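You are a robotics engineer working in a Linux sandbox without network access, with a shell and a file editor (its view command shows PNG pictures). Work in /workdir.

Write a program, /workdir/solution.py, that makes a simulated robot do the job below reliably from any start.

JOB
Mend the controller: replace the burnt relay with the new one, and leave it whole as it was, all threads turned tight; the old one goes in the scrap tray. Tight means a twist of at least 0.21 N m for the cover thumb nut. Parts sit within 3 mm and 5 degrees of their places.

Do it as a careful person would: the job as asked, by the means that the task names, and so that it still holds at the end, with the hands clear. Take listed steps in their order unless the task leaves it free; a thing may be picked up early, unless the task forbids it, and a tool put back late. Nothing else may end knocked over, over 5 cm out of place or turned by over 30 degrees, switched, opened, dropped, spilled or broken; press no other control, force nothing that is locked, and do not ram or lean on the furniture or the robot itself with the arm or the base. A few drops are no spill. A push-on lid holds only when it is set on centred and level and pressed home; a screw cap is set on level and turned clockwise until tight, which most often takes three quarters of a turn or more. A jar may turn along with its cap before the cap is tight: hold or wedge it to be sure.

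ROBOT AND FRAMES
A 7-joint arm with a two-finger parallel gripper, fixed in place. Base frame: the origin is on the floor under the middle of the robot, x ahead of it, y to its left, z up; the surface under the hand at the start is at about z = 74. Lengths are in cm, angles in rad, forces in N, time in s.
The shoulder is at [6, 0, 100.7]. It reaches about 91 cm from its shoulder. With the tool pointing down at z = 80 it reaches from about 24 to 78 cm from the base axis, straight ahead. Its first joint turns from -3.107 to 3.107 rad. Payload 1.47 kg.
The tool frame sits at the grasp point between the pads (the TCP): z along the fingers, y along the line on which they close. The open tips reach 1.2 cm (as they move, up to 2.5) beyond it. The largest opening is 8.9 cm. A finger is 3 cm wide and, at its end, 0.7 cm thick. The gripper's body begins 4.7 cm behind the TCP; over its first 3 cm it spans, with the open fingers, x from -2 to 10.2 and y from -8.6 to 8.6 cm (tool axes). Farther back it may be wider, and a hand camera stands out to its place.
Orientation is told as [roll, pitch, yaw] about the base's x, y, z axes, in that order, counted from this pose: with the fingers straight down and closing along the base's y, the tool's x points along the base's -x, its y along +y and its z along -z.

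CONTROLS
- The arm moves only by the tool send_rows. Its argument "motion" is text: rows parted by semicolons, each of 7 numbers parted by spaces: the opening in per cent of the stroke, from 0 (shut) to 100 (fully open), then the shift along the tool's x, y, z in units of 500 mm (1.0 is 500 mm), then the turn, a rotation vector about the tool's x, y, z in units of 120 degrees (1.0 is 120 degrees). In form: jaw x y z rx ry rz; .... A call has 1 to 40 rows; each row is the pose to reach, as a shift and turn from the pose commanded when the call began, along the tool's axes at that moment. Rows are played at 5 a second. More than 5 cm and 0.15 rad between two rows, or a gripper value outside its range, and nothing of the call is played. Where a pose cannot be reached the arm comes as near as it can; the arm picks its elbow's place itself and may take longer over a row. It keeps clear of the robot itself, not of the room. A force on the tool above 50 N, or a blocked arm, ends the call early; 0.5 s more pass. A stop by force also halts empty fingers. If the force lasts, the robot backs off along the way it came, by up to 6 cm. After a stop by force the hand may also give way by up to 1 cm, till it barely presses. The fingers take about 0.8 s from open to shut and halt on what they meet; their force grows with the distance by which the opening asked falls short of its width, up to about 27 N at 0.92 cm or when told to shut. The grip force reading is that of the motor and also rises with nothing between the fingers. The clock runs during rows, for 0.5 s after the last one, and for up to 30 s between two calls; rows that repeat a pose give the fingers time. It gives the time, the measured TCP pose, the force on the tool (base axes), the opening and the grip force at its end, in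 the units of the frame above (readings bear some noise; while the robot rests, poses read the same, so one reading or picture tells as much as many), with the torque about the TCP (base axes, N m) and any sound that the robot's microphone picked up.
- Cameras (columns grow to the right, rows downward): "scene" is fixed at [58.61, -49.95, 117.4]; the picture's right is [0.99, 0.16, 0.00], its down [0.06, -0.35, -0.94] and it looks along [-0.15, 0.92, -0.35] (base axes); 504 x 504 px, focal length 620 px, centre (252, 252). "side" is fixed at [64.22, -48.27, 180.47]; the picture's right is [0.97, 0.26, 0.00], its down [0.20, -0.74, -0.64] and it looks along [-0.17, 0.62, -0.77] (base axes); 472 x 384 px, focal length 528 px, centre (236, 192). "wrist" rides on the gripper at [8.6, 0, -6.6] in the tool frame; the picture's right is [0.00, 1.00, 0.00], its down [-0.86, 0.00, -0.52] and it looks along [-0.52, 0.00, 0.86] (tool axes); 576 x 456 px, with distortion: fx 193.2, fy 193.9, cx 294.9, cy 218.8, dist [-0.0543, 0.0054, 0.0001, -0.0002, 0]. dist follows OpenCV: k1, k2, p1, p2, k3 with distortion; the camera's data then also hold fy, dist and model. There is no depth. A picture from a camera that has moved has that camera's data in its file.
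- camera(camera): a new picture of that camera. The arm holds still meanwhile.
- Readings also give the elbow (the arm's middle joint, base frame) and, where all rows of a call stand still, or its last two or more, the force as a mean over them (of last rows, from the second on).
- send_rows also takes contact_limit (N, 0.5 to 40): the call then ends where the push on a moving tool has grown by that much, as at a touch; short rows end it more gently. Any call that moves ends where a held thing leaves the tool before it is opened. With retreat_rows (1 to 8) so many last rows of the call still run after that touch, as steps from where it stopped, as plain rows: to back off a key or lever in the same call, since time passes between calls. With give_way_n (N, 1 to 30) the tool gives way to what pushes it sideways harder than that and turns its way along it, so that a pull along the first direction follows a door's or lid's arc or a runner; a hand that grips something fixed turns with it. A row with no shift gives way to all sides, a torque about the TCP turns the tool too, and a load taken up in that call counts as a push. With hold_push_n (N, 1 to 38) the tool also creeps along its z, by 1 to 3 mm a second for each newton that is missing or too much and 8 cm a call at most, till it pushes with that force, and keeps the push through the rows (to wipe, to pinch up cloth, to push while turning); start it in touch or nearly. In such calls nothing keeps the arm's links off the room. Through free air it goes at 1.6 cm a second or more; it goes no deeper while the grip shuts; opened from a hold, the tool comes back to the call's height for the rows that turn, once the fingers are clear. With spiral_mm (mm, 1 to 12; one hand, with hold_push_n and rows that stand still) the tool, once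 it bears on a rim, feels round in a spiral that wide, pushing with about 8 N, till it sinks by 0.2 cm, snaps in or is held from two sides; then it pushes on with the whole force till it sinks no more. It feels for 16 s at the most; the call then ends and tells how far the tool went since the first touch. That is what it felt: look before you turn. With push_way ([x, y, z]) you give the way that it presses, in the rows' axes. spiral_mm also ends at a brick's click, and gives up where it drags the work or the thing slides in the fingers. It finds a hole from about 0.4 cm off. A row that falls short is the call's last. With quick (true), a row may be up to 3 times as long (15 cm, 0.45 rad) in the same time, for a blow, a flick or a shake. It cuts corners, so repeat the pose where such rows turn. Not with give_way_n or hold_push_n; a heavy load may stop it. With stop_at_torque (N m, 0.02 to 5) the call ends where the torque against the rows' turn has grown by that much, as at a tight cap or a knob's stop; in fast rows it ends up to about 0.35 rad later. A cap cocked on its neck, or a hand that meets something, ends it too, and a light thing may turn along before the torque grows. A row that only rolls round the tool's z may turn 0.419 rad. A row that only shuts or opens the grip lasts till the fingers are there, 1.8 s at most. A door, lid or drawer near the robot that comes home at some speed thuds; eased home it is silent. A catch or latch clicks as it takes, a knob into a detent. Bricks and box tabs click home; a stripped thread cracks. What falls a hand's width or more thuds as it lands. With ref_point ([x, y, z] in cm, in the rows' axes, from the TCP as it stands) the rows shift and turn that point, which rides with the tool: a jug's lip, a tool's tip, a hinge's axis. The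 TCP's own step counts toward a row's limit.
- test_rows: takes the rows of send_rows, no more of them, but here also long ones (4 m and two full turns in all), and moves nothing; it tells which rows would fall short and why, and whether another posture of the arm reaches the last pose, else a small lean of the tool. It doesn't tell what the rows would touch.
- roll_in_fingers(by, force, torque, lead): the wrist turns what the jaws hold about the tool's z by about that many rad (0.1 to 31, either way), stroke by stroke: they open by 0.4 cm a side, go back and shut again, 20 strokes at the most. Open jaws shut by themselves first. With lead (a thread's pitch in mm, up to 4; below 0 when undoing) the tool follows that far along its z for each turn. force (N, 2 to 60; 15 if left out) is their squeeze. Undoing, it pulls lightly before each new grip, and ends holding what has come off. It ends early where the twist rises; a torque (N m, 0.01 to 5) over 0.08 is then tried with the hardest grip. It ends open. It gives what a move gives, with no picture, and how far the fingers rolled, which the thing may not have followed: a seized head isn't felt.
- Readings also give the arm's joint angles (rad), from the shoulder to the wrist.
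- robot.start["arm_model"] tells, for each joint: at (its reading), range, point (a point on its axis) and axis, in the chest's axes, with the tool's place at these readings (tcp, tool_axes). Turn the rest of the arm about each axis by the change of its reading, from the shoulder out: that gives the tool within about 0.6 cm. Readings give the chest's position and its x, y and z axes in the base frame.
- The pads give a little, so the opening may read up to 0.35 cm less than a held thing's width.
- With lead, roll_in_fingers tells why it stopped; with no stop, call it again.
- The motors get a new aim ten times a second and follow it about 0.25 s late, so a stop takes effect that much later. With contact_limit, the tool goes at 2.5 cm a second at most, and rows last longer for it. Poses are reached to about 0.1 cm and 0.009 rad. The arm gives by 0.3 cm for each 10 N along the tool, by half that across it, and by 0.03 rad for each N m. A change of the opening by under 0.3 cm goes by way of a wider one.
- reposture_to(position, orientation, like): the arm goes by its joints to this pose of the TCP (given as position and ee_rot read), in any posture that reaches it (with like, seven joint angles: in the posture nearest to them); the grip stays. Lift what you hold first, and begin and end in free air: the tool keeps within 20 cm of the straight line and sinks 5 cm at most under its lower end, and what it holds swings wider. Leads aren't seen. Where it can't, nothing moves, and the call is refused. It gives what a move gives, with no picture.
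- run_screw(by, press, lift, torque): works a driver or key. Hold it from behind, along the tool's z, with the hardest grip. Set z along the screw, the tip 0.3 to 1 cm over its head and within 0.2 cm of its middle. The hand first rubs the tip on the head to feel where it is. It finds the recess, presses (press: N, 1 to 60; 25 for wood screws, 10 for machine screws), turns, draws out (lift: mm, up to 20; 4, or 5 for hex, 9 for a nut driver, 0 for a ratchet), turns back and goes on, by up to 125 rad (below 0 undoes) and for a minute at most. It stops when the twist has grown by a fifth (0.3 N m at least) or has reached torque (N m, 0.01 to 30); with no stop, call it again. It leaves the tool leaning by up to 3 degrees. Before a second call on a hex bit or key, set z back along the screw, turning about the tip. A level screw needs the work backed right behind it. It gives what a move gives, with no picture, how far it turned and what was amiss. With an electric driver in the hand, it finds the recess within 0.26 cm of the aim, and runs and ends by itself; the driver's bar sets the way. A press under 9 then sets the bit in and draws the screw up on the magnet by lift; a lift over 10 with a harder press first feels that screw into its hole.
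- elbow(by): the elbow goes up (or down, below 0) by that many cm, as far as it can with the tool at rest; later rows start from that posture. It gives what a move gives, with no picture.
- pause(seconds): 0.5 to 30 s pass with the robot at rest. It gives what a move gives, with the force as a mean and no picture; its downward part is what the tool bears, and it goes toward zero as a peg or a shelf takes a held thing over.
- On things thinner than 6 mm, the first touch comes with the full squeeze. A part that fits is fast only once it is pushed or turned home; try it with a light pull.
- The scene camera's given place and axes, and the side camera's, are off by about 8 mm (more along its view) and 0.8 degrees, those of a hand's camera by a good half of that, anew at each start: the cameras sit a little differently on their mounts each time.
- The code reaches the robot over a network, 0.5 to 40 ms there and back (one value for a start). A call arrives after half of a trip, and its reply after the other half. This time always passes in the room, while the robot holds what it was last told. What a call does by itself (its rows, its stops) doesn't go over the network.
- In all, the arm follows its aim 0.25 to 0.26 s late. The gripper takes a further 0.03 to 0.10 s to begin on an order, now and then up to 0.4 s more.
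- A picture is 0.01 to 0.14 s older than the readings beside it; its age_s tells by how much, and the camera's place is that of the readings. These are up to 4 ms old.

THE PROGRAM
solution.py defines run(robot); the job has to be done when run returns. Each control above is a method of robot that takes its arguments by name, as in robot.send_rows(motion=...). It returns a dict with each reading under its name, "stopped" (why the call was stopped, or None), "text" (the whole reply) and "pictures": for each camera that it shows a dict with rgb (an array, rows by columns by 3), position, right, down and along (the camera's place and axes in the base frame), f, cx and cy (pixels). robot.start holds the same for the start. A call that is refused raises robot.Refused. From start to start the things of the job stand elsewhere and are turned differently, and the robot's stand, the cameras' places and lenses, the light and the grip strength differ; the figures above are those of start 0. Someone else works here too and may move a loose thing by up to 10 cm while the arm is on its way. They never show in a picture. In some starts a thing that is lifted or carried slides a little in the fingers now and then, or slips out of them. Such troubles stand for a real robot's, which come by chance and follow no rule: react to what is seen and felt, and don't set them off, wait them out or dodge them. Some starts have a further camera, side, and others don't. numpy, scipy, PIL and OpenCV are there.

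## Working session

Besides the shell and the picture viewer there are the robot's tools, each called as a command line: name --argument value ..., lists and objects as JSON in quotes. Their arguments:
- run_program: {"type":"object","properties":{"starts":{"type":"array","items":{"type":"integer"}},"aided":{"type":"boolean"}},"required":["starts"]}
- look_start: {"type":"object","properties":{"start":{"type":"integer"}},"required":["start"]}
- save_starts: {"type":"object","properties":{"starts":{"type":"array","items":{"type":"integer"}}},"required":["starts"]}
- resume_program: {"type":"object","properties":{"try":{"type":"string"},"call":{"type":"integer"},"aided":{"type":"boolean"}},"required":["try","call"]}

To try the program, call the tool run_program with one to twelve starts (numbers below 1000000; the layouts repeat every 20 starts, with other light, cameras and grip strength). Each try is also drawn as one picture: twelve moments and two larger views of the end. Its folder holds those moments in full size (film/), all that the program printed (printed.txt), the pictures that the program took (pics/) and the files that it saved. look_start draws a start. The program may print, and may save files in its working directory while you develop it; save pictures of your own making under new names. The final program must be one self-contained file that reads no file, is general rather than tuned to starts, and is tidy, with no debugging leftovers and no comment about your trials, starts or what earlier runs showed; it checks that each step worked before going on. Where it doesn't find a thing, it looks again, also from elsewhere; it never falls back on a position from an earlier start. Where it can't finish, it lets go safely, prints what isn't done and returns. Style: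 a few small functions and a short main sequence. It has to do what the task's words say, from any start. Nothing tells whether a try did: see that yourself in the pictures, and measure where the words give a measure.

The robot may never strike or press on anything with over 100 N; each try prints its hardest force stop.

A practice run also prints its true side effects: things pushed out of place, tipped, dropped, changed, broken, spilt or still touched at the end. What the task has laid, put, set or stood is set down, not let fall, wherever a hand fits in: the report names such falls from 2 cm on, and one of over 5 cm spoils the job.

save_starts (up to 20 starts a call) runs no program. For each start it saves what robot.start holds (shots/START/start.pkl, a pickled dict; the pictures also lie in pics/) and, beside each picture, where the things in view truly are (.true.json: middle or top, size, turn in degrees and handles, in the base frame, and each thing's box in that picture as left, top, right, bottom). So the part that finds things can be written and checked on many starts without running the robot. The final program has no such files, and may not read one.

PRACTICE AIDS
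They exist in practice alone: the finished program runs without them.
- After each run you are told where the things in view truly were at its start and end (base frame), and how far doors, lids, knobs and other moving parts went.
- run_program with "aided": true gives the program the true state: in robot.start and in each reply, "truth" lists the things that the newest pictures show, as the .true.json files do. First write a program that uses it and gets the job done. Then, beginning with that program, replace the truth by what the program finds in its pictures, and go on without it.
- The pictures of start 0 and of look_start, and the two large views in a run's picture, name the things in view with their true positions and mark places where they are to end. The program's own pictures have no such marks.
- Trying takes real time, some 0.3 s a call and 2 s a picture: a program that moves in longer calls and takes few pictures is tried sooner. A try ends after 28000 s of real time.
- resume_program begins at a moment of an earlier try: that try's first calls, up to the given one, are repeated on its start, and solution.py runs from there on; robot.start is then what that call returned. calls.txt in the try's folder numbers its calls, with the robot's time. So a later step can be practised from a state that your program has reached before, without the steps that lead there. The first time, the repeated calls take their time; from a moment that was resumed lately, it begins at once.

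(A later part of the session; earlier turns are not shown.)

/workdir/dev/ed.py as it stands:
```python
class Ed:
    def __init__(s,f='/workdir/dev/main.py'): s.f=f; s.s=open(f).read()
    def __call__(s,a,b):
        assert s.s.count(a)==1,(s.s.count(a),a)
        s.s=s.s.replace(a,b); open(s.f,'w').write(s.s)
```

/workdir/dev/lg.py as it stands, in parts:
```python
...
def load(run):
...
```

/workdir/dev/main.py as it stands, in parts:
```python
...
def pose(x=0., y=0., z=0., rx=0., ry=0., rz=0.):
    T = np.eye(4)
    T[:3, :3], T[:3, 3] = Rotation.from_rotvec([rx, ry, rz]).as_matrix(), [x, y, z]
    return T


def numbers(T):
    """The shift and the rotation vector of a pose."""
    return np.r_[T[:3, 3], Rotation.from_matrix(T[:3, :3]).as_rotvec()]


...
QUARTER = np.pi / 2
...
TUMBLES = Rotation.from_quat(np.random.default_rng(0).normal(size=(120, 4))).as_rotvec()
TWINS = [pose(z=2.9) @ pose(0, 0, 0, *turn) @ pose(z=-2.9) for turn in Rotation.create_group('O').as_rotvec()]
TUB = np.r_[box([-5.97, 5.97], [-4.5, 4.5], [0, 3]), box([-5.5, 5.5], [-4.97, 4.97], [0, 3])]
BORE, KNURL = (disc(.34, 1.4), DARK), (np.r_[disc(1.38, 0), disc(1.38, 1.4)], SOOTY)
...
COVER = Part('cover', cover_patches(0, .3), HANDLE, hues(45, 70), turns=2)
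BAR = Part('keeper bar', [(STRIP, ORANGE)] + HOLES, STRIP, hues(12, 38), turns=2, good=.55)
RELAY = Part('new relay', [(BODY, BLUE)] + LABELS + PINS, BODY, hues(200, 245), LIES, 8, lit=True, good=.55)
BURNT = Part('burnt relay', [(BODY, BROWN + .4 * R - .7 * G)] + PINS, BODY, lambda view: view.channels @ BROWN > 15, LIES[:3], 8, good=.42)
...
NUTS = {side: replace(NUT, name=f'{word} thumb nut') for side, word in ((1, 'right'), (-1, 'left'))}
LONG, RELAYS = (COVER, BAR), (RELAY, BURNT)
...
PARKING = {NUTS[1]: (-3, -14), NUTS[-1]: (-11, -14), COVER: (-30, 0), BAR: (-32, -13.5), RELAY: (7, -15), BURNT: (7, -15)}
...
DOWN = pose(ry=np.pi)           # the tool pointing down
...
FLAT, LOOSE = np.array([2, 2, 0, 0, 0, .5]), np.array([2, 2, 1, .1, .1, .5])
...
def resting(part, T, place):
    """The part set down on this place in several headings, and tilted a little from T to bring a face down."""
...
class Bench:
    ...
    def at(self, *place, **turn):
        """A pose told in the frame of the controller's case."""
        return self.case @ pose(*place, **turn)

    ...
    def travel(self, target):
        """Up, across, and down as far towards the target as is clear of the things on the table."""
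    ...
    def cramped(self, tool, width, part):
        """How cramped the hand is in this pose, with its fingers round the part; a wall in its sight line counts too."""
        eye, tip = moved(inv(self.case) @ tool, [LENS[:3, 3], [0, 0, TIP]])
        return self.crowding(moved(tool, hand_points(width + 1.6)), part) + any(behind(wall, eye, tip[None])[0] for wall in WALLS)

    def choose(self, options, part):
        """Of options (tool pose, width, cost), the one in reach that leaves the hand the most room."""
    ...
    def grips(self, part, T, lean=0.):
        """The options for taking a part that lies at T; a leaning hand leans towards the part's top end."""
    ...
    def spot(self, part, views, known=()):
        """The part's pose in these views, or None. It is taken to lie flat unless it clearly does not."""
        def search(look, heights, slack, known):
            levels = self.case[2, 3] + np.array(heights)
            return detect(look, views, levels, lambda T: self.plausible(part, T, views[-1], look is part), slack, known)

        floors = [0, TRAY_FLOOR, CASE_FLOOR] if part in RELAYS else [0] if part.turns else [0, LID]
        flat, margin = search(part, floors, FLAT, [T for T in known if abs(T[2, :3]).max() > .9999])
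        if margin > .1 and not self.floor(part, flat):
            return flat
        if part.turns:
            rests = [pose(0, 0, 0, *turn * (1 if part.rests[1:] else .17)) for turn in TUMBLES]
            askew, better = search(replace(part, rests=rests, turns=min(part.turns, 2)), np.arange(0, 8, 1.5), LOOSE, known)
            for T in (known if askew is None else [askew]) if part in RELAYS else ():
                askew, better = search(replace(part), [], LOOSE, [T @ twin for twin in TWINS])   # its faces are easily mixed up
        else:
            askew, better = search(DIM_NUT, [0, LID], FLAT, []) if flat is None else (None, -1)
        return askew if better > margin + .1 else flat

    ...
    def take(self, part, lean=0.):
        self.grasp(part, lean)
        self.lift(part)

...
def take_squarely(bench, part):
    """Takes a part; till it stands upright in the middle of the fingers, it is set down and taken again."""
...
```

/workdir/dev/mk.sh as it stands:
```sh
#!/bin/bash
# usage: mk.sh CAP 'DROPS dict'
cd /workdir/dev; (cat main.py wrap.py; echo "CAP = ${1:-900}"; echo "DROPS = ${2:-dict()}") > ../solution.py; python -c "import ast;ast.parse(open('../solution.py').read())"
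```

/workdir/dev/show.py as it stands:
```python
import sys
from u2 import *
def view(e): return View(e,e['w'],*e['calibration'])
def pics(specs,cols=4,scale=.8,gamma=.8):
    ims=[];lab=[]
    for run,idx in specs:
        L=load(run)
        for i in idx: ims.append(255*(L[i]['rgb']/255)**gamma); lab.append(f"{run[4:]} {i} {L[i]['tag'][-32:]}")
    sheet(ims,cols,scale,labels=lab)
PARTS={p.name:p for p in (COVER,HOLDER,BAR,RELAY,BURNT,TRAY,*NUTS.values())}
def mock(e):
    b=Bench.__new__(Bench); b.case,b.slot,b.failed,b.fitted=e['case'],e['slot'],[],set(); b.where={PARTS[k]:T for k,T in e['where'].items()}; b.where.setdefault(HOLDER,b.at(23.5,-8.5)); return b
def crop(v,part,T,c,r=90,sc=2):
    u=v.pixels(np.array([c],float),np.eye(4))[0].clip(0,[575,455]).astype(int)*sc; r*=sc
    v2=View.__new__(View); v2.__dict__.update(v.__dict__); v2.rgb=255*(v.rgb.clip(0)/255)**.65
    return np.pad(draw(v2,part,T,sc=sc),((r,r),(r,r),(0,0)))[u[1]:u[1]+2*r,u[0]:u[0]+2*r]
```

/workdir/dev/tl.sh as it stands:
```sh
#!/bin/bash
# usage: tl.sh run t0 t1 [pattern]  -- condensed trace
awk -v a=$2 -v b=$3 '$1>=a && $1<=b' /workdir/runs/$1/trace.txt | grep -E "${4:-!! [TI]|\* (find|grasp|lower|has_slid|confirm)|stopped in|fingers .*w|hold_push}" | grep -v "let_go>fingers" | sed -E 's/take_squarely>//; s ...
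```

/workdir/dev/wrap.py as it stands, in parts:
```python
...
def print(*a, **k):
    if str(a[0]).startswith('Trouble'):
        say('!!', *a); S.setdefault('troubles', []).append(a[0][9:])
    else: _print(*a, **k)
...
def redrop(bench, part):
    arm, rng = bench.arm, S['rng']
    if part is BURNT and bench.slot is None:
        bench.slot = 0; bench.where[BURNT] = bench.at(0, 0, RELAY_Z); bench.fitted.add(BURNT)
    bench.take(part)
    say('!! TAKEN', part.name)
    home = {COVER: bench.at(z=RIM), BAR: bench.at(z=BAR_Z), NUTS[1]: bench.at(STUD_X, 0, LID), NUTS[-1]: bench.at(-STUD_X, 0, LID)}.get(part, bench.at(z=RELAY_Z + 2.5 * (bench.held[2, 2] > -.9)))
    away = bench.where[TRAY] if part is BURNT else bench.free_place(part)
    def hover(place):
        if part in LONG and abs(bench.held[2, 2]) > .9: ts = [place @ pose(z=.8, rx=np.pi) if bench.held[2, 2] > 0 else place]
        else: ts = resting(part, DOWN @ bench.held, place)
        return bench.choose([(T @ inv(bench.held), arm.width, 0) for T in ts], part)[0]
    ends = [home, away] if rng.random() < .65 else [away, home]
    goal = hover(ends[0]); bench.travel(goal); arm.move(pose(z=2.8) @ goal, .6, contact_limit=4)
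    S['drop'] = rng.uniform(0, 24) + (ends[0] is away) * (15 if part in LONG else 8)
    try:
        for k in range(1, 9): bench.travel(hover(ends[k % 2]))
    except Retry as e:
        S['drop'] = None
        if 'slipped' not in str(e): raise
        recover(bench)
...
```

```bash
cd /workdir/dev; export OMP_NUM_THREADS=1; cat > e14.py <<'E'
from ed import Ed
sub=Ed()
sub('''TWINS = [pose(z=2.9) @ pose(0, 0, 0, *turn) @ pose(z=-2.9) for turn in Rotation.create_group('O').as_rotvec()]
''','')
sub('''            for T in (known if askew is None else [askew]) if part in RELAYS else ():
                askew, better = search(replace(part), [], LOOSE, [T @ twin for twin in TWINS])   # its faces are easily mixed up
''','')
sub=Ed('wrap.py')
sub('''        if part in LONG and abs(bench.held[2, 2]) > .9: ts = [place @ pose(z=.8, rx=np.pi) if bench.held[2, 2] > 0 else place]
        else: ts = resting(part, DOWN @ bench.held, place)
''','''        ts = resting(part, DOWN @ bench.held, place)
''')
sub("    bench.take(part)\n    say","    bench.take(part) if part in RELAYS else take_squarely(bench, part)\n    say")
E
python e14.py; cat > fake.py <<'E'
# a crude kinematic stand-in, to catch slips of the pen in travel/grips/resting
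from show import *
L=load('020_start20'); e=L[-1]; b=mock(L[40]); b.fitted=set(); b.misses=0
class A(Arm):
    def __init__(s): s.tool=b.at(0,0,12)@DOWN; s.width=s.opening=3; s.holding=0; s.twist=0; s.wrist=0
    def move(s,T,*a,**k): s.tool=T; print('  move',numbers(inv(b.case)@T)[:3]); return False
    def reaches(s,T): return True
b.arm=A()
for part,T in ((BAR,b.at(-32,-13.5)),(BAR,b.at(-6.15,-2.8,6.09,rx=1.51,ry=.28,rz=-.28)),(RELAY,b.at(20,-14,rz=.7)),(RELAY,b.at(7,-15,1.67,rx=QUARTER)),(BURNT,b.at(18.55,5.71,1.37,rx=1.98,ry=.44,rz=-1.98)),(BURNT,b.at(10.6,3.8,.7,rz=.26)),(COVER,b.at(-30,0)),(NUTS[1],b.at(-3,-14))):
    b.arm.holding=0; t0=time.time(); g,w,c=b.choose(b.grips(part,T),part); print(part.name,numbers(inv(b.case)@g@DOWN),round(w,2),round(c,2),'cramped',round(b.cramped(g,w,part),2),round(time.time()-t0,1))
    b.arm.tool=pose(z=2.5)@g; b.arm.holding=1; b.part=part; b.held=inv(g)@T
    ts=resting(part,DOWN@b.held,b.at(*PARKING[part])); t=b.choose([(S@inv(b.held),3,0) for S in ts],part)[0]; print('  to',numbers(inv(b.case)@t@DOWN)); b.travel(t)
E
python fake.py; ./mk.sh 3600 "{'right thumb nut':2,'cover':1,'keeper bar':3}"
```

```text
keeper bar [-33.5  -13.5    2.64   0.    -0.     0.  ] 2.2 0.0 cramped 0.0 0.1
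  to [-33.5  -13.5    2.64   0.    -0.     0.  ]
  move [-33.5  -13.5    5.34]
keeper bar [-14.37   -3.133  10.818   0.001   0.359  -0.008] 2.2 2.19 cramped 0.13 0.1
  to [-22.646 -14.481   2.245  -0.     -1.077   2.951]
  move [-14.37   -3.133  19.536]
  move [-22.646 -14.481  19.536]
new relay [ 20.   -14.     5.04   0.    -0.     0.7 ] 3.34 0.0 cramped 0.13 0.6
  to [  7.    -15.      5.04    0.     -0.      0.785]
  move [ 20.   -14.    10.94]
  move [  7.   -15.    10.94]
new relay [  7.    -17.485   3.41    0.     -0.      1.571] 2.74 0.4 cramped 0.0 0.5
  to [  7.102 -14.598   3.41    0.     -0.      1.322]
  move [  7.    -17.485   7.888]
  move [  7.102 -14.598   7.888]
burnt relay [16.298  4.659  2.811 -0.     0.     3.142] 5.13 2.65 cramped 1.01 0.4
  to [  7.294 -15.293   2.811   0.      0.001   1.919]
  move [16.298  4.659 13.613]
  move [  7.294 -15.293  13.613]
burnt relay [11.457  2.331  5.74   0.    -0.     1.831] 2.74 3.79 cramped 6.93 0.6
  to [  7.45  -16.64    5.04    0.     -0.      1.571]
  move [11.457  2.331 15.84 ]
  move [  7.45 -16.64  15.84]
cover [-30.      0.      2.94   -0.      0.      3.142] 1.6 0.0 cramped 0.0 0.1
  to [-30.      0.      2.94    0.     -0.     -3.142]
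  move [-30.     0.     6.84]
  move [-30.     0.     6.84]
right thumb nut [ -3.    -14.      2.64    0.     -0.      1.571] 2.8 0 cramped 0.0 0.1
  to [ -3.    -14.      2.64    0.     -0.      1.571]
  move [ -3.   -14.     6.54]
  move [ -3.   -14.     6.54]
```

run_program --starts '[44,45,46,47,48,49,50,51,52,53,54,55]' --aided true

```text
start 44: the program ran to its end; ended at 1302 s after 811 calls; force stops 0; side effects: none; picture: runs/022_start44/film.png
truly, at the start (base frame, cm): controller cover middle [40.7, 42.4, 82.7], turned -45.0 degrees; relay middle [41.7, 19.7, 76.5], turned 162.0 degrees; cover thumb nut middle [33.1, 50.1, 82.4], turned -45.0 degrees; cover thumb nut middle [48.4, 34.8, 82.4], turned -45.0 degrees; scrap tray top [62.6, 29.0, 74.4], turned -45.0 degrees; kiln controller middle [40.7, 42.4, 78.2], turned -45.0 degrees
truly, at the end (base frame, cm): controller cover middle [40.7, 42.4, 82.7], turned -45.0 degrees; relay middle [40.7, 42.4, 77.8], turned 135.0 degrees; cover thumb nut middle [33.1, 50.0, 82.4], turned -128.0 degrees; cover thumb nut middle [48.4, 34.8, 82.4], turned 92.0 degrees; burnt relay middle [62.6, 28.9, 76.9], turned 0.0 degrees; scrap tray top [62.7, 29.0, 74.4], turned -45.0 degrees; kiln controller middle [40.7, 42.4, 78.2], turned -45.0 degrees; leaflet middle [66.2, 58.1, 87.3], turned -47.0 degrees; spares holder middle [51.3, 19.8, 75.1], turned -45.0 degrees; scrap tray middle [62.7, 29.0, 75.5], turned -45.0 degrees
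The controller is mended.
sim 1301.8 wall 1786 pics 133 {'something is in the way of the keeper ba': 1}

start 45: the program ran to its end; ended at 939 s after 1441 calls; force stops 0; side effects: none; picture: runs/022_start45/film.png
truly, at the start (base frame, cm): controller cover middle [37.2, 38.9, 82.7], turned -45.0 degrees; relay middle [56.3, 8.5, 76.5], turned -8.0 degrees; cover thumb nut middle [29.6, 46.5, 82.4], turned -45.0 degrees; cover thumb nut middle [44.8, 31.3, 82.4], turned -45.0 degrees; scrap tray top [59.1, 25.5, 74.4], turned -45.0 degrees; kiln controller middle [37.2, 38.9, 78.2], turned -45.0 degrees; leaflet middle [60.0, 48.3, 87.3], turned -46.0 degrees
truly, at the end (base frame, cm): 
FAILED take_off ['keeper bar'] 939
Not done: again; put the burnt relay in the scrap tray; plug in the new relay; put the keeper bar back; put the cover back; screw on the right nut; screw on the left nut
sim 938.8 wall 1917 pics 89 {'the right thumb nut has moved': 1, 'the keeper bar is out of reach': 14}

start 46: the program ran to its end; ended at 1651 s after 968 calls; force stops 0; side effects: none; picture: runs/022_start46/film.png
truly, at the start (base frame, cm): controller cover middle [44.3, 46.0, 82.7], turned -45.0 degrees; relay middle [64.2, 21.2, 76.5], turned -70.0 degrees; cover thumb nut middle [36.6, 53.6, 82.4], turned -45.0 degrees; cover thumb nut middle [51.9, 38.3, 82.4], turned -45.0 degrees; scrap tray top [66.2, 32.5, 74.4], turned -45.0 degrees; kiln controller middle [44.3, 46.0, 78.2], turned -45.0 degrees
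truly, at the end (base frame, cm): controller cover middle [44.3, 46.0, 82.7], turned -45.0 degrees; relay middle [44.3, 46.0, 77.8], turned -45.0 degrees; cover thumb nut middle [36.6, 53.6, 82.4], turned -132.0 degrees; cover thumb nut middle [51.9, 38.3, 82.4], turned -31.0 degrees; burnt relay middle [66.2, 32.4, 76.9], turned 0.0 degrees; scrap tray top [66.2, 32.5, 74.4], turned -45.0 degrees; kiln controller middle [44.3, 46.0, 78.2], turned -45.0 degrees; leaflet middle [56.3, 68.5, 87.3], turned -57.0 degrees; spares holder middle [54.9, 23.3, 75.1], turned -45.0 degrees; scrap tray middle [66.2, 32.5, 75.5], turned -45.0 degrees
The controller is mended.
sim 1650.6 wall 2336 pics 199 {'the keeper bar is not to be seen': 1, 'something is in the way of the keeper ba': 1, 'the keeper bar has moved': 1}

start 47: the program ran to its end; ended at 1292 s after 784 calls; force stops 0; side effects: none; picture: runs/022_start47/film.png
truly, at the start (base frame, cm): controller cover middle [40.7, 35.4, 82.7], turned -45.0 degrees; relay middle [36.2, 20.2, 76.5], turned 132.0 degrees; cover thumb nut middle [33.1, 43.0, 82.4], turned -45.0 degrees; cover thumb nut middle [48.4, 27.7, 82.4], turned -45.0 degrees; scrap tray top [62.6, 21.9, 74.4], turned -45.0 degrees; spares holder middle [51.3, 12.7, 75.1], turned -45.0 degrees
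truly, at the end (base frame, cm): controller cover middle [40.7, 35.4, 82.7], turned -45.0 degrees; relay middle [40.7, 35.4, 77.8], turned 135.0 degrees; cover thumb nut middle [33.1, 43.0, 82.4], turned 1.0 degrees; cover thumb nut middle [48.4, 27.7, 82.4], turned 56.0 degrees; burnt relay middle [62.7, 21.9, 76.9], turned -45.0 degrees; scrap tray top [62.7, 21.9, 74.4], turned -45.0 degrees; kiln controller middle [40.8, 35.3, 78.2], turned -45.0 degrees; leaflet middle [48.3, 61.3, 87.3], turned -40.0 degrees; spares holder middle [51.3, 12.7, 75.1], turned -45.0 degrees; scrap tray middle [62.7, 21.9, 75.5], turned -45.0 degrees
The controller is mended.
sim 1291.5 wall 1725 pics 134 {}

start 48: the program ran to its end; ended at 1400 s after 886 calls; force stops 0; side effects: none; picture: runs/022_start48/film.png
truly, at the start (base frame, cm): controller cover middle [47.8, 28.3, 82.7], turned -45.0 degrees; relay middle [41.0, 14.0, 76.5], turned -137.0 degrees; cover thumb nut middle [40.2, 35.9, 82.4], turned -45.0 degrees; cover thumb nut middle [55.4, 20.6, 82.4], turned -45.0 degrees; scrap tray top [69.7, 14.8, 74.4], turned -45.0 degrees; spares holder middle [58.4, 5.7, 75.1], turned -45.0 degrees; scrap tray middle [69.7, 14.8, 75.5], turned -45.0 degrees; kiln controller middle [47.8, 28.3, 78.2], turned -45.0 degrees
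truly, at the end (base frame, cm): controller cover middle [47.9, 28.3, 82.7], turned -45.0 degrees; relay middle [47.8, 28.2, 77.8], turned 135.0 degrees; cover thumb nut middle [40.1, 35.9, 82.4], turned -6.0 degrees; cover thumb nut middle [55.4, 20.6, 82.4], turned -67.0 degrees; burnt relay middle [69.8, 14.9, 76.9], turned -135.0 degrees; scrap tray top [69.7, 14.9, 74.4], turned -45.0 degrees; kiln controller middle [47.8, 28.3, 78.2], turned -45.0 degrees; leaflet middle [62.3, 51.2, 87.3], turned -47.0 degrees; spares holder middle [58.4, 5.7, 75.1], turned -45.0 degrees; scrap tray middle [69.7, 14.9, 75.5], turned -45.0 degrees
The controller is mended.
sim 1400.2 wall 1920 pics 153 {'the pictures of the controller disagree': 1, 'the right thumb nut has moved': 1, 'the keeper bar has moved': 1, 'it slipped out of the fingers': 1}

start 49: the program ran to its end; ended at 338 s after 1206 calls; force stops 0; side effects: kc nut1 is still touched; picture: runs/022_start49/film.png
truly, at the start (base frame, cm): controller cover middle [37.2, 31.8, 82.7], turned -45.0 degrees; relay middle [32.3, 15.4, 76.5], turned 47.0 degrees; cover thumb nut middle [29.6, 39.5, 82.4], turned -45.0 degrees; cover thumb nut middle [44.8, 24.2, 82.4], turned -45.0 degrees; scrap tray top [59.1, 18.4, 74.4], turned -45.0 degrees; kiln controller middle [37.2, 31.8, 78.2], turned -45.0 degrees
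truly, at the end (base frame, cm): controller cover middle [37.2, 31.8, 82.7], turned -45.0 degrees; relay middle [32.3, 15.4, 76.5], turned 47.0 degrees; cover thumb nut middle [29.6, 39.5, 82.4], turned -45.0 degrees; cover thumb nut middle [9.9, 1.3, 14.7], turned -5.0 degrees; scrap tray top [59.1, 18.4, 74.4], turned -45.0 degrees; scrap tray middle [59.1, 18.4, 75.5], turned -45.0 degrees
FAILED redrop ['right thumb nut'] 338
Not done: drop; again; take off the left nut; take off the cover; drop; again; take out the keeper bar; drop; drop; drop; again; put the burnt relay in the scrap tray; plug in the new relay; put the keeper bar back; put the cover back; screw on the right nut; screw on the left nut
sim 338.5 wall 1121 pics 38 {'the right thumb nut is out of reach': 14}

start 50: the program ran to its end; ended at 1379 s after 874 calls; force stops 0; side effects: none; picture: runs/022_start50/film.png
truly, at the start (base frame, cm): controller cover middle [37.2, 38.9, 82.7], turned -45.0 degrees; relay middle [62.6, 13.5, 76.5], turned -92.0 degrees; cover thumb nut middle [29.6, 46.5, 82.4], turned -45.0 degrees; cover thumb nut middle [44.8, 31.3, 82.4], turned -45.0 degrees; scrap tray top [59.1, 25.5, 74.4], turned -45.0 degrees; spares holder middle [47.8, 16.3, 75.1], turned -45.0 degrees; scrap tray middle [59.1, 25.5, 75.5], turned -45.0 degrees
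truly, at the end (base frame, cm): controller cover middle [37.1, 38.9, 82.7], turned -45.0 degrees; relay middle [37.2, 38.9, 77.8], turned -45.0 degrees; cover thumb nut middle [29.5, 46.5, 82.4], turned 0.0 degrees; cover thumb nut middle [44.8, 31.2, 82.4], turned 102.0 degrees; burnt relay middle [59.1, 25.4, 76.9], turned 0.0 degrees; scrap tray top [59.1, 25.5, 74.4], turned -45.0 degrees; kiln controller middle [37.2, 38.9, 78.2], turned -45.0 degrees; leaflet middle [52.2, 59.1, 87.3], turned -50.0 degrees; spares holder middle [47.8, 16.3, 75.1], turned -45.0 degrees; scrap tray middle [59.1, 25.5, 75.5], turned -45.0 degrees
The controller is mended.
sim 1378.6 wall 1771 pics 150 {'the controller is not to be seen': 1}

start 51: the program ran to its end; ended at 1308 s after 816 calls; force stops 0; side effects: none; picture: runs/022_start51/film.png
truly, at the start (base frame, cm): controller cover middle [43.8, 1.2, 82.7], turned -90.0 degrees; relay middle [30.1, -30.6, 76.5], turned 180.0 degrees; cover thumb nut middle [43.8, 12.0, 82.4], turned -90.0 degrees; cover thumb nut middle [43.8, -9.6, 82.4], turned -90.0 degrees; scrap tray top [46.7, -21.9, 74.4], turned -110.0 degrees; scrap tray middle [46.7, -21.9, 75.5], turned -110.0 degrees; spares holder middle [35.3, -22.3, 75.1], turned -90.0 degrees; kiln controller middle [43.8, 1.2, 78.2], turned -90.0 degrees
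truly, at the end (base frame, cm): controller cover middle [43.8, 1.3, 82.7], turned -90.0 degrees; relay middle [43.8, 1.2, 77.8], turned 90.0 degrees; cover thumb nut middle [43.8, 12.0, 82.4], turned 34.0 degrees; cover thumb nut middle [43.8, -9.6, 82.4], turned -59.0 degrees; burnt relay middle [46.7, -21.7, 76.9], turned 160.0 degrees; scrap tray top [46.7, -21.9, 74.4], turned -110.0 degrees; kiln controller middle [43.8, 1.2, 78.2], turned -90.0 degrees; leaflet middle [68.6, 8.9, 87.3], turned -98.0 degrees; scrap tray middle [46.7, -21.9, 75.5], turned -110.0 degrees; spares holder middle [35.3, -22.3, 75.1], turned -90.0 degrees
The controller is mended.
sim 1308.3 wall 1805 pics 136 {'the right thumb nut has moved': 1}

start 52: the program ran to its end; ended at 2425 s after 1042 calls; force stops 0; side effects: none; picture: runs/022_start52/film.png
truly, at the start (base frame, cm): controller cover middle [44.3, 31.8, 82.7], turned -45.0 degrees; relay middle [42.2, 14.3, 76.5], turned -142.0 degrees; cover thumb nut middle [36.6, 39.5, 82.4], turned -45.0 degrees; cover thumb nut middle [51.9, 24.2, 82.4], turned -45.0 degrees; scrap tray top [66.2, 18.4, 74.4], turned -45.0 degrees; spares holder middle [54.9, 9.2, 75.1], turned -45.0 degrees; scrap tray middle [66.2, 18.4, 75.5], turned -45.0 degrees; kiln controller middle [44.3, 31.8, 78.2], turned -45.0 degrees
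truly, at the end (base frame, cm): keeper bar middle [40.7, 29.0, 75.1], turned -46.0 degrees; controller cover middle [23.0, 53.1, 75.3], turned -45.0 degrees; relay middle [39.0, 35.8, 77.8], turned -46.0 degrees; relay middle [42.2, 14.3, 76.5], turned -142.0 degrees; relay middle [47.6, 26.9, 77.8], turned -46.0 degrees; cover thumb nut middle [26.5, 29.8, 74.7], turned 47.0 degrees; cover thumb nut middle [32.2, 24.1, 74.7], turned 113.0 degrees; burnt relay middle [43.3, 31.3, 77.8], turned -46.0 degrees; scrap tray top [66.2, 18.4, 74.4], turned -45.0 degrees; kiln controller middle [43.3, 31.3, 78.2], turned -46.0 degrees; spares holder middle [54.9, 9.2, 75.1], turned -45.0 degrees
CAP
sim 2424.9 wall 3605 pics 322 {'the keeper bar is not to be seen': 4, 'something is in the way of the keeper ba': 6, 'it slipped out of the fingers': 2}

start 53: the program ran to its end; ended at 1306 s after 787 calls; force stops 0; side effects: none; picture: runs/022_start53/film.png
truly, at the start (base frame, cm): controller cover middle [44.3, 31.8, 82.7], turned -45.0 degrees; relay middle [42.7, 13.0, 76.5], turned -113.0 degrees; cover thumb nut middle [36.6, 39.5, 82.4], turned -45.0 degrees; cover thumb nut middle [51.9, 24.2, 82.4], turned -45.0 degrees; scrap tray top [62.6, 18.7, 74.4], turned -107.0 degrees; spares holder middle [54.9, 9.2, 75.1], turned -45.0 degrees; kiln controller middle [44.3, 31.8, 78.2], turned -45.0 degrees; scrap tray middle [62.6, 18.7, 75.5], turned -107.0 degrees
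truly, at the end (base frame, cm): controller cover middle [44.2, 31.7, 82.7], turned -45.0 degrees; relay middle [44.2, 31.8, 77.8], turned -45.0 degrees; cover thumb nut middle [36.6, 39.4, 82.4], turned 48.0 degrees; cover thumb nut middle [51.9, 24.2, 82.4], turned 126.0 degrees; burnt relay middle [62.6, 18.7, 76.9], turned -17.0 degrees; scrap tray top [62.6, 18.7, 74.4], turned -107.0 degrees; kiln controller middle [44.3, 31.8, 78.2], turned -45.0 degrees; leaflet middle [57.9, 55.6, 87.3], turned -54.0 degrees; scrap tray middle [62.6, 18.7, 75.5], turned -107.0 degrees; spares holder middle [54.9, 9.2, 75.1], turned -45.0 degrees
The controller is mended.
sim 1306.1 wall 1811 pics 130 {}

start 54: the program ran to its end; ended at 2392 s after 1105 calls; force stops 0; side effects: none; picture: runs/022_start54/film.png
truly, at the start (base frame, cm): controller cover middle [37.2, 31.8, 82.7], turned -45.0 degrees; relay middle [40.0, 6.8, 76.5], turned -179.0 degrees; cover thumb nut middle [29.6, 39.5, 82.4], turned -45.0 degrees; cover thumb nut middle [44.8, 24.2, 82.4], turned -45.0 degrees; scrap tray top [59.1, 18.4, 74.4], turned -45.0 degrees; spares holder middle [47.8, 9.2, 75.1], turned -45.0 degrees; kiln controller middle [37.2, 31.8, 78.2], turned -45.0 degrees; scrap tray middle [59.1, 18.4, 75.5], turned -45.0 degrees
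truly, at the end (base frame, cm): keeper bar middle [34.6, 29.3, 75.1], turned -45.0 degrees; controller cover middle [15.9, 53.0, 75.3], turned -45.0 degrees; relay middle [32.8, 36.2, 77.8], turned -45.0 degrees; relay middle [40.0, 6.8, 76.5], turned -179.0 degrees; relay middle [41.6, 27.4, 77.8], turned -45.0 degrees; cover thumb nut middle [19.6, 29.9, 74.7], turned 63.0 degrees; cover thumb nut middle [25.2, 24.2, 74.7], turned 164.0 degrees; burnt relay middle [37.2, 31.8, 77.8], turned -45.0 degrees; scrap tray top [59.1, 18.4, 74.4], turned -45.0 degrees; spares holder middle [47.8, 9.2, 75.1], turned -45.0 degrees; scrap tray middle [59.1, 18.4, 75.5], turned -45.0 degrees; kiln controller middle [37.2, 31.8, 78.2], turned -45.0 degrees
CAP
sim 2391.7 wall 3602 pics 365 {'the keeper bar is not to be seen': 11}

start 55: the program ran to its end; ended at 1467 s after 881 calls; force stops 0; side effects: none; picture: runs/022_start55/film.png
truly, at the start (base frame, cm): controller cover middle [33.7, 42.4, 82.7], turned -45.0 degrees; relay middle [53.4, 13.6, 76.5], turned -44.0 degrees; cover thumb nut middle [26.0, 50.1, 82.4], turned -45.0 degrees; cover thumb nut middle [41.3, 34.8, 82.4], turned -45.0 degrees; scrap tray top [55.6, 29.0, 74.4], turned -45.0 degrees; spares holder middle [44.3, 19.8, 75.1], turned -45.0 degrees; scrap tray middle [55.6, 29.0, 75.5], turned -45.0 degrees
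truly, at the end (base frame, cm): controller cover middle [33.6, 42.4, 82.7], turned -45.0 degrees; relay middle [33.7, 42.4, 77.8], turned -45.0 degrees; cover thumb nut middle [26.0, 50.1, 82.4], turned -32.0 degrees; cover thumb nut middle [41.3, 34.8, 82.4], turned -138.0 degrees; burnt relay middle [55.7, 29.0, 76.9], turned 0.0 degrees; scrap tray top [55.6, 29.0, 74.4], turned -45.0 degrees; kiln controller middle [33.7, 42.4, 78.2], turned -45.0 degrees; leaflet middle [54.3, 61.3, 87.3], turned -41.0 degrees; spares holder middle [44.3, 19.8, 75.1], turned -45.0 degrees; scrap tray middle [55.6, 29.0, 75.5], turned -45.0 degrees
The controller is mended.
sim 1466.8 wall 2013 pics 160 {'the right thumb nut has moved': 1, 'something is in the way of the keeper ba': 1}
```

```bash
cd /workdir/dev; export OMP_NUM_THREADS=1; python drops.py $(cd ../runs; ls -d 022_*) 2>&1 | sed 's/array//; s/ relay//; s/right thumb //; s/keeper //; s/[()]//g; s/  */ /g' | sort -k2,2 -s | tail -70
```

```text
44 bar [-4 -1 12] -> [-4.7, -1.9, 7.3], 3 ok 0 44 [60]
44 bar [-15 -6 12] -> [-6.7, -5.4, 5.3], 22 ok 0 54 [64]
44 bar [-1 -1 12] -> [-4.5, -2.1, 7.2], 3 ok 0 48 [78]
45 bar [-6 -2 12] -> None ok 0 66 [66]
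45 bar [-13 -5 12] -> None ok 0 56 [78]
45 bar [-12 -6 12] -> None FAIL 14 132 [86]
46 bar [-6 -2 12] -> [-3.1, -3.8, 5.4], 14 ok 2 310 [58]
46 bar [-11 -4 12] -> [-8.6, -4.8, 6.4], 19 ok 0 163 [118]
47 bar [-11 -4 12] -> [-6.9, -3.1, 6.3], 13 ok 0 82 [54]
47 bar [-20 -8 12] -> [-18.3, -7.2, 5.4], 24 ok 0 37 [71]
47 bar [-4 -1 12] -> [-4.3, -1.8, 7.2], 3 ok 0 47 [76]
48 bar [-12 -6 12] -> [-9.6, -5. , 6.6], 20 ok 0 52 [63]
48 bar [-15 -6 12] -> [-18.9, -6.6, 5.2], 23 ok 0 53 [77]
48 bar [-11 -4 12] -> [-6.7, -3.2, 6.3], 13 ok 0 55 [84]
50 bar [-24 -10 12] -> [-20. , -10.2, 1.3], 65 ok 0 39 [72]
50 bar [-18 -7 12] -> [-18.8, -7.5, 5.3], 23 ok 0 59 [81]
50 bar [-20 -8 12] -> [-19.2, -10.7, 0.4], 180 ok 0 63 [90]
51 bar [ 1 0 12] -> [-0. , 0. , 6.7], 0 ok 0 34 [63]
51 bar [-22 -9 12] -> [-22.2, -9.1, 0.4], 0 ok 0 42 [69]
51 bar [-10 -5 13] -> [-20.1, -6. , 4.9], 23 ok 0 74 [74]
52 bar [-5 -3 12] -> [-4.7, -1.8, 7.3], 3 ok 0 60 [64]
52 bar [-17 -7 12] -> [-19.2, -6.5, 5.1], 23 ok 0 50 [72]
52 bar [-1 -1 12] -> [-0.1, -3.8, 1.7], 90 ok 8 1238 [79]
53 bar [-8 -4 12] -> [-6.3, -3.8, 5.4], 21 ok 0 72 [56]
53 bar [-4 -1 12] -> [-4.3, -1.9, 7.4], 3 ok 0 46 [69]
53 bar [-13 -5 12] -> [-10. , -4.8, 7.1], 16 ok 0 51 [73]
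54 bar [-5 -3 12] -> [-4.4, -1.8, 7.3], 3 ok 0 52 [56]
54 bar [-4 -1 12] -> [-0.1, -3.6, 1. ], 0 ? 11 9999 [63]
55 bar [-4 -1 12] -> [-0. , -0. , 6.8], 0 ok 0 104 [65]
55 bar [-3 -2 12] -> [-3. , -4.9, 5.5], 166 ok 1 109 [85]
55 bar [-14 -7 12] -> [-19.2, -6.1, 5.3], 157 ok 0 48 [102]
44 cover [-3 0 14] -> [-0.1, 0. , 9.2], 3 ok 0 41 [44]
45 cover [-14 0 14] -> None ok 0 48 [52]
46 cover [-2 0 14] -> [-4.7, 0.1, 9.5], 3 ok 0 42 [41]
47 cover [-14 0 14] -> [-21.4, -0. , 5.7], 20 ok 0 41 [40]
48 cover [-2 0 14] -> [-4.8, -0.1, 9.4], 3 ok 0 52 [48]
50 cover [-2 0 14] -> [-4.3, 0.1, 9.5], 3 ok 0 48 [58]
51 cover [-7 0 14] -> [-3.9, 0. , 9.4], 3 ok 0 42 [47]
52 cover [-13 0 14] -> [-9.9, -0.1, 9.7], 4 ok 0 43 [48]
53 cover [-8 0 14] -> [-5.5, 0. , 9.6], 3 ok 0 40 [40]
54 cover [-15 0 14] -> [-18.9, -0.3, 6.4], 24 ok 0 47 [40]
55 cover [-8 0 14] -> [-4.3, 0. , 9.6], 3 ok 0 46 [49]
44 nut [ 0 -11 15] -> [ 1.3, -11.1, 0.6], 180 ok 0 30 [17]
44 nut [ 6 -5 15] -> [ 5.9, -5. , 8.3], 180 ok 0 29 [26]
45 nut [11 0 15] -> [-10.8, 0. , 8.4], 0 ok 1 67 [17]
45 nut [11 0 15] -> [ 7.9, -2.8, 8.4], 180 ok 0 33 [34]
46 nut [ -3 -14 15] -> [ -1.4, -11.7, 0.7], 180 ok 0 26 [18]
46 nut [ 6 -5 15] -> [ 5.1, -5.8, 8.4], 180 ok 0 36 [21]
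47 nut [11 0 15] -> [ 9.2, -1.8, 8.3], 0 ok 0 29 [17]
47 nut [ 6 -5 15] -> [ 6.9, -3.8, 8.3], 0 ok 0 53 [20]
48 nut [ 3 -8 15] -> [ 3.1, -7.8, 8.3], 0 ok 0 28 [24]
48 nut [11 0 14] -> [-10.8, -0. , 8.3], 0 ok 1 50 [29]
49 nut [ 2 -9 15] -> [-10.8, 0.1, 8.4], 0 FAIL 14 165 [17]
50 nut [ 3 -8 15] -> [ 2.1, -9.9, 0.7], 180 ok 0 63 [26]
50 nut [ 4 -7 15] -> [ 4.9, -6. , 8.4], 180 ok 0 62 [38]
51 nut [ 7 -3 15] -> [ 7.2, -3.7, 8.4], 0 ok 0 31 [21]
51 nut [ 5 -6 15] -> [ 6. , -4.9, 8.4], 0 ok 0 37 [26]
52 nut [ 4 -7 15] -> [ 2.8, -12.4, 0.6], 180 ok 0 54 [18]
52 nut [ 9 -2 15] -> [ 7.2, -1.8, 8.3], 0 ok 0 33 [30]
53 nut [ 7 -3 15] -> [ 8.9, -4.3, 8.5], 0 ok 0 32 [17]
53 nut [ 9 -2 15] -> [ 7.8, -2.9, 8.5], 0 ok 0 28 [22]
54 nut [ 4 -7 15] -> [ 5.6, -5.5, 8.3], 0 ok 0 29 [17]
54 nut [ -1 -12 15] -> [ -1.3, -11.5, 0.6], 0 ok 0 53 [22]
55 nut [ -1 -12 15] -> [ -0.1, -11.3, 0.8], 0 ok 1 54 [17]
55 nut [ 4 -7 15] -> [ 3. , -9.7, 0.8], 180 ok 0 63 [26]
```

```bash
cd /workdir/dev; export OMP_NUM_THREADS=1; for s in 45 49; do echo == $s; n=$(grep -n "out of reach$" ../runs/022_start$s/trace.txt | head -1 | cut -d: -f1); head -$n ../runs/022_start$s/trace.txt | awk '/test_rows/{n++; if(n>2) next} {print}' | tail -12 | cut -c1-210; done; for s in 48 50; do echo == $s; sed -n '1,/===== OK/p' ../runs/022_start$s/trace.txt | grep "PIC\|!!" | cut -c1-100; done
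cat > a.py <<'E'
from show import *
for s in (44,46,50,52,55):
    L=load(f'022_start{s}'); print(s,[(t['centre'],t['tilt']) for t in L[-1]['truth'] if 'nut' in t['name']])
pics([('022_start44',[16,19,len(load('022_start44'))-1]),('022_start48',[0,1,2,3,4,5,6]),('022_start50',[0,1])],4,.6)
E
python a.py
```

```text
== 45
  817.9 ===== take_off ['keeper bar'] []
  818.8     elbow {'by': 20} [-30.56 -13.39  20.99   0.01   0.    -3.14] F [-1.4, 1.0, -0.5] Mz 0.0 w 1.38 q [ 0.62 -0.13  1.1   2.44] ['out of reach, approached as far as the arm can: row 1']
  820.6    take>grasp>find>inspect>look>travel>move   [-35.6  -20.38  12.11   0.     0.01   3.14] F [0.2, 0.9, -1.2] Mz -0.05 w 4.97 q [ 0.64 -0.23  0.86  2.68] 
  820.6    PIC 86 take_off>take>grasp>find>inspect>look
  822.3    take>grasp>find>inspect>look>travel>move   [-30.36 -13.26  12.01   0.01  -0.01   3.14] F [0.8, -0.2, 0.0] Mz 0.01 w 4.97 q [ 0.63 -0.24  0.85  2.52] 
  822.3    PIC 87 take_off>take>grasp>find>inspect>look
  822.3 * spot keeper bar None none cpu 2.9
  822.3    PIC 88 take_off>take>grasp>find>look
  822.3 * spot keeper bar [-45.19  15.01   3.1    0.1   -0.39  -1.14] no truth cpu 2.5
  822.3    test_rows would fall short: row 2, 3 (row 2: the arm is stretched; short by 12.4 cm and 0.698 rad; no clear posture reaches the last pose from here)
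  822.3    test_rows would fall short: row 5, 6, 7 (row 5: the arm is stretched; short by 4.2 cm and 0.646 rad; no clear posture reaches the last pose from here)
  822.3 !! find the keeper bar is out of reach
== 49
  244.5    take_squarely>take>grasp>find>look_from>look>travel>move   [-18.48   3.01  21.08  -0.     0.    -0.  ] F [0.9, 0.6, -0.1] Mz 0.02 w 5.02 q [ 0.27 -0.04  1.09 -1.16] 
  244.5    PIC 35 redrop>take_squarely>take>grasp>find>look_from>look
  244.5 * spot right thumb nut None none cpu 0.6
  246.9    take_squarely>take>grasp>find>look_from>look>travel>move   [-27.4   -8.02  20.96   0.    -0.    -0.  ] F [0.3, -1.1, 0.5] Mz 0.01 w 5.02 q [ 0.41  0.    1.04 -0.92] 
  246.9    PIC 36 redrop>take_squarely>take>grasp>find>look_from>look
  246.9 * spot right thumb nut None none cpu 0.3
  251.5    take_squarely>take>grasp>find>look_from>look>travel>move   [34.81  3.11 20.83  0.   -0.   -0.  ] F [-0.7, -0.2, 0.7] Mz 0.01 w 5.02 q [-0.36  0.16  1.19 -2.3 ] 
  251.5    PIC 37 redrop>take_squarely>take>grasp>find>look_from>look
  251.5 * spot right thumb nut [48.73 11.72  0.    0.    0.    3.07] ERR [59.52 11.63 -7.7 ] yaw -4.2 tilt 0/0 cpu 0.2
  251.5    test_rows would fall short: row 1 (row 1: the arm is stretched; short by 2.7 cm and 0.052 rad; no clear posture reaches the last pose from here; it does with th
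  251.5    test_rows would fall short: row 2 (row 2: the arm is stretched; short by 2.5 cm and 0.14 rad; no clear posture reaches the last pose from here; it does with the
  251.5 !! find the right thumb nut is out of reach
== 48
    8.5    PIC 0 find_controller>views
   10.8    PIC 1 find_controller>look
   11.8    PIC 2 find_controller>calibrate
   12.6    PIC 3 find_controller>calibrate
   13.3    PIC 4 find_controller>calibrate
   14.1    PIC 5 find_controller>calibrate
   14.9    PIC 6 find_controller>calibrate
   14.9 !! Trouble: the pictures of the controller disagree
   23.2    PIC 7 find_controller>views
   27.9    PIC 8 find_controller>look
   30.2    PIC 9 find_controller>calibrate
   32.2    PIC 10 find_controller>calibrate
   35.9    PIC 11 find_controller>calibrate
   37.7    PIC 12 find_controller>calibrate
   44.8    PIC 13 find_controller>calibrate
== 50
    8.8    PIC 0 find_controller>views
   11.2    PIC 1 find_controller>look
   11.2    PIC 2 find_controller>views
   12.7    PIC 3 find_controller>look
   13.7    PIC 4 find_controller>views>look
   14.6    PIC 5 find_controller>views>look
   15.7    PIC 6 find_controller>views>look
   16.7    PIC 7 find_controller>views>look
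   21.1    PIC 8 find_controller>views>look
   21.1 !! Trouble: the controller is not to be seen
   28.6    PIC 9 find_controller>views
   36.7    PIC 10 find_controller>look
   39.2    PIC 11 find_controller>calibrate
   41.0    PIC 12 find_controller>calibrate
   44.8    PIC 13 find_controller>calibrate
   46.5    PIC 14 find_controller>calibrate
   53.9    PIC 15 find_controller>calibrate
44 [([33.1, 50.0, 82.4], 0), ([48.4, 34.8, 82.4], 180)]
46 [([36.6, 53.6, 82.4], 0), ([51.9, 38.3, 82.4], 180)]
50 [([29.5, 46.5, 82.4], 0), ([44.8, 31.2, 82.4], 180)]
52 [([26.5, 29.8, 74.7], 0), ([32.2, 24.1, 74.7], 0)]
55 [([26.0, 50.1, 82.4], 0), ([41.3, 34.8, 82.4], 180)]
```

View /tmp/m.png

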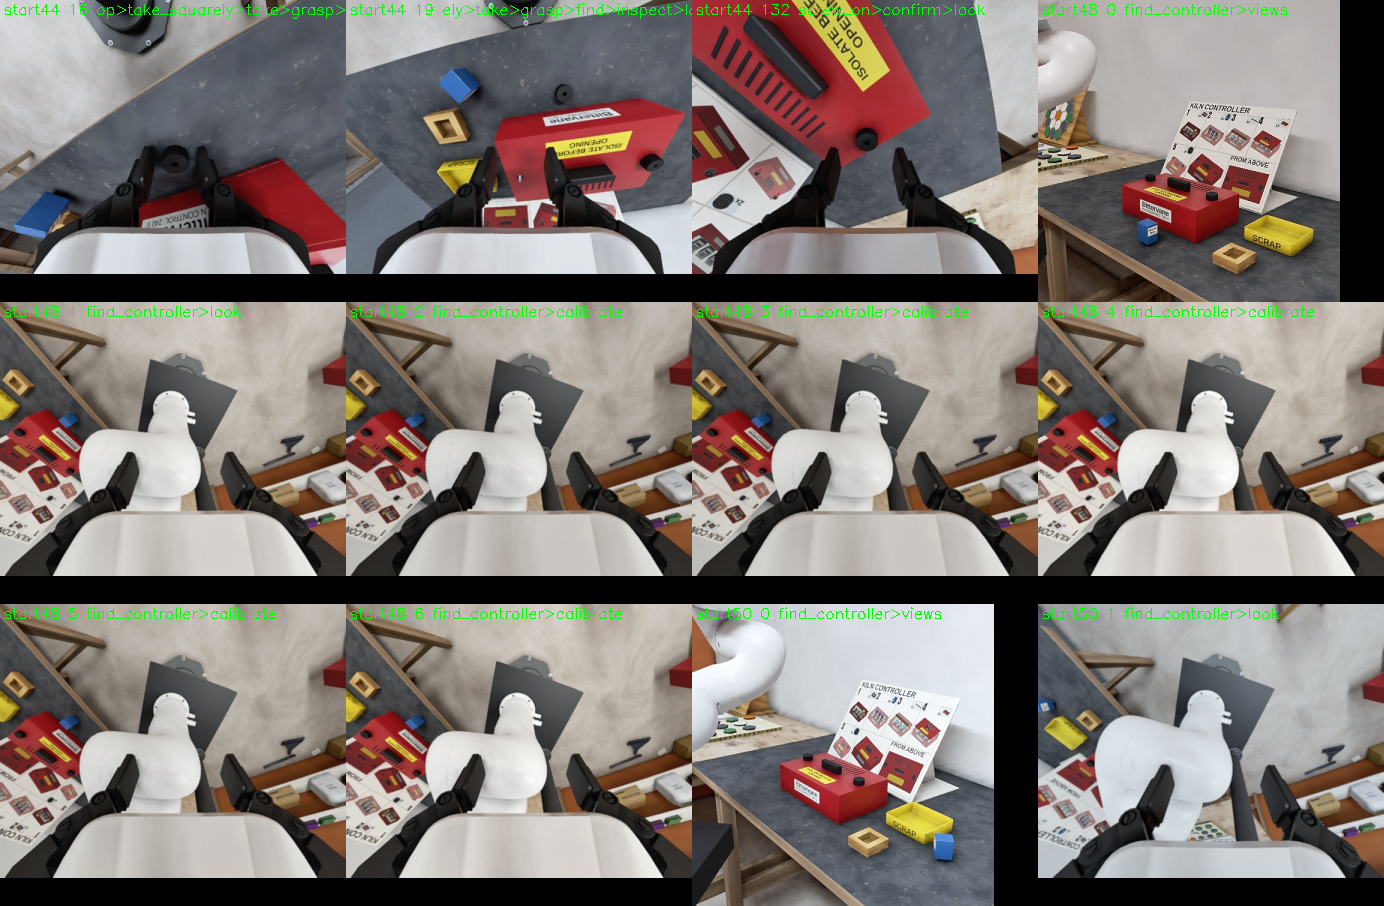

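```bash
cd /workdir/dev; export OMP_NUM_THREADS=1; for s in 48 50; do echo == $s; sed -n '1,/===== OK/p' ../runs/022_start$s/trace.txt | grep -v "PIC" | sed -E 's/F \[.*Mz [-0-9.]+ //' | cut -c1-250 | sed -n '2,5p;10,16p'; done
cat > a.py <<'E'
from show import *
pics([('022_start46',[58,59,60,61,62,63]),('022_start52',[79,80,81]),('022_start54',[63,64,65])],4,.6,.65)
E
python a.py; ./tl.sh 022_start46 560 900 "spot|!!" | head -30
```

```text
== 48
    1.4     elbow {'by': 20} [53.24 -4.2  29.42  0.    0.    0.  ] w 8.87 q [1.44 0.24 1.32 2.86] ['out of reach, approached as far as the arm can: row 1']
    2.7    rise>move   [53.23 -4.16 32.97  0.    0.    0.  ] w 8.87 q [1.43 0.28 1.43 2.84] 
    7.4     reposture_to {'position': [np.float64(0.0), np.float64(-10.0), np.float64(107.0)], 'orientation': [0, 0, np.float64(1.5707963267948966)], 'like': [np.float64(-1.5707963267948966), 0, 0, 2, 0, 2, 0]} [-0.01 -9.96 32.97 -0.   -0.    1.57] w
    8.5    rise>move   [ 0.   -9.98 32.97 -0.   -0.    1.57] w 8.87 q [ 0.07  0.07  1.87 -0.72] 
   14.1    calibrate>travel>move   [ -5.9  -53.91  32.63  -0.     0.     2.66] w 8.87 q [-0.05 -0.05  2.06 -0.16] ['out of reach, approached as far as the arm can: row 1 (row 1: the arm would meet the robot']
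   14.9    calibrate>travel>move   [ -5.9  -53.91  32.63  -0.     0.     2.66] w 8.87 q [-0.05 -0.05  2.06 -0.16] ['out of reach, approached as far as the arm can: row 1 (row 1: the arm would meet the robot']
   14.9 !! Trouble: the pictures of the controller disagree
   16.9    let_go>fingers   [ -5.9  -53.91  32.63  -0.     0.     2.66] w 8.87 q [-0.05 -0.05  2.06 -0.16] 
   19.0    let_go>rise>move   [ -5.9  -53.89  35.72  -0.     0.     2.66] w 8.87 q [-0.04 -0.04  2.09 -0.19] 
   20.1    let_go>travel>move   [ -5.9  -53.89  35.71  -0.     0.     2.66] w 8.87 q [-0.04 -0.04  2.09 -0.19] 
   21.3    rise>move   [ -5.9  -53.89  35.71  -0.     0.     2.66] w 8.87 q [-0.04 -0.04  2.09 -0.19] 
== 50
    1.5     elbow {'by': 20} [53.33 -2.09 28.66  0.   -0.    0.  ] w 8.91 q [1.39 0.12 1.27 3.  ] ['out of reach, approached as far as the arm can: row 1']
    2.8    rise>move   [53.36 -2.1  32.95  0.   -0.    0.  ] w 8.91 q [1.37 0.12 1.4  3.  ] 
    7.7     reposture_to {'position': [np.float64(0.0), np.float64(-10.0), np.float64(107.0)], 'orientation': [0, 0, np.float64(1.5707963267948966)], 'like': [np.float64(-1.5707963267948966), 0, 0, 2, 0, 2, 0]} [  0.01 -10.    32.97   0.     0.     1
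    8.8    rise>move   [  0.02 -10.01  32.99   0.     0.     1.57] w 8.91 q [ 0.07  0.07  1.87 -0.72] 
   15.7    views>move   [ 3.66 -4.49 32.78 -0.   -0.    1.86] w 8.91 q [-0.06 -0.07  2.09 -0.38] ['out of reach, approached as far as the arm can: row 1 (row 1: the arm would meet the robot']
   16.7    views>move   [ 3.66 -4.49 32.78 -0.   -0.    1.86] w 8.91 q [-0.06 -0.07  2.09 -0.38] ['out of reach, approached as far as the arm can: row 1 (row 1: the arm would meet the robot']
   21.1    views>move   [ 26.08 -40.24  32.76   0.    -0.     2.15] w 8.91 q [ 0.37  0.04  1.38 -0.14] 
   21.1 !! Trouble: the controller is not to be seen
   22.3    let_go>fingers   [ 26.06 -40.23  32.75   0.    -0.     2.15] w 8.91 q [ 0.37  0.04  1.38 -0.14] 
   24.4    let_go>rise>move   [ 26.09 -40.29  35.82   0.    -0.     2.15] w 8.91 q [ 0.36  0.03  1.47 -0.14] 
   25.6    let_go>travel>move   [ 26.09 -40.28  35.82   0.    -0.     2.15] w 8.91 q [ 0.36  0.03  1.47 -0.14] 
 571.0 * spot keeper bar [-32.03 -13.46 0. -0. 0. -0.01] ERR [-0. 0.04 0. ] yaw -0.3 tilt 0/0 
 583.0 !! TAKEN keeper bar
 597.1 * spot keeper bar [-31.92 -13.16 0. 0. 0. -0.01] ERR [-0.04 0.06 0. ] yaw 0.2 tilt 0/0 
 611.4 !! TAKEN keeper bar
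 619.1 !! INJECTED DROP keeper bar [-6.1 -1.91 12.35]
 634.7 * spot keeper bar None none 
 634.7 * spot keeper bar None none 
 641.6 * spot keeper bar None none 
 646.8 * spot keeper bar [-3.1 -3.58 4.6 0.14 0.21 -0.18] ERR [ 0.09 0.14 -0.42] yaw -0.6 tilt 14/14 
 656.5 * spot keeper bar None none 
 656.5 * spot keeper bar [ 1.72 -17.55 7.12 0.22 0.43 -1.34] ERR [ 4.9 -13.92 2.08] yaw -70.3 tilt 25/14 
 670.2 * spot keeper bar None none 
 670.2 * spot keeper bar None none 
 679.0 * spot keeper bar [-3.8 -3.58 5.52 -0.01 0.26 -0.16] ERR [-0.58 0.2 0.51] yaw -0.6 tilt 15/14 
 689.8 * spot keeper bar None none 
 689.8 * spot keeper bar [ 2.38 -21.65 3.83 0.36 0.12 -1.39] ERR [ 5.44 -17.99 -1.19] yaw -69.7 tilt 20/14 
 702.6 * spot keeper bar None none 
 702.6 * spot keeper bar None none 
 706.7 * spot keeper bar None none 
 711.2 * spot keeper bar None none 
 716.6 * spot keeper bar None none 
 720.8 * spot keeper bar None none 
 725.9 * spot keeper bar None none 
 732.9 * spot keeper bar [ 20.36 -10.01 3.76 0.11 0.38 -0.06] ERR [23.62 -6.28 -1.28] yaw 6.7 tilt 23/14 
 741.0 * spot keeper bar None none 
 741.0 * spot keeper bar None none 
 750.4 * spot keeper bar None none 
 755.4 * spot keeper bar [-4.04 -3.48 4.29 -0.22 0.37 -0.09] ERR [-0.78 0.38 -0.74] yaw 1.1 tilt 25/14 
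 764.7 * spot keeper bar None none 
 764.7 * spot keeper bar None none 
```

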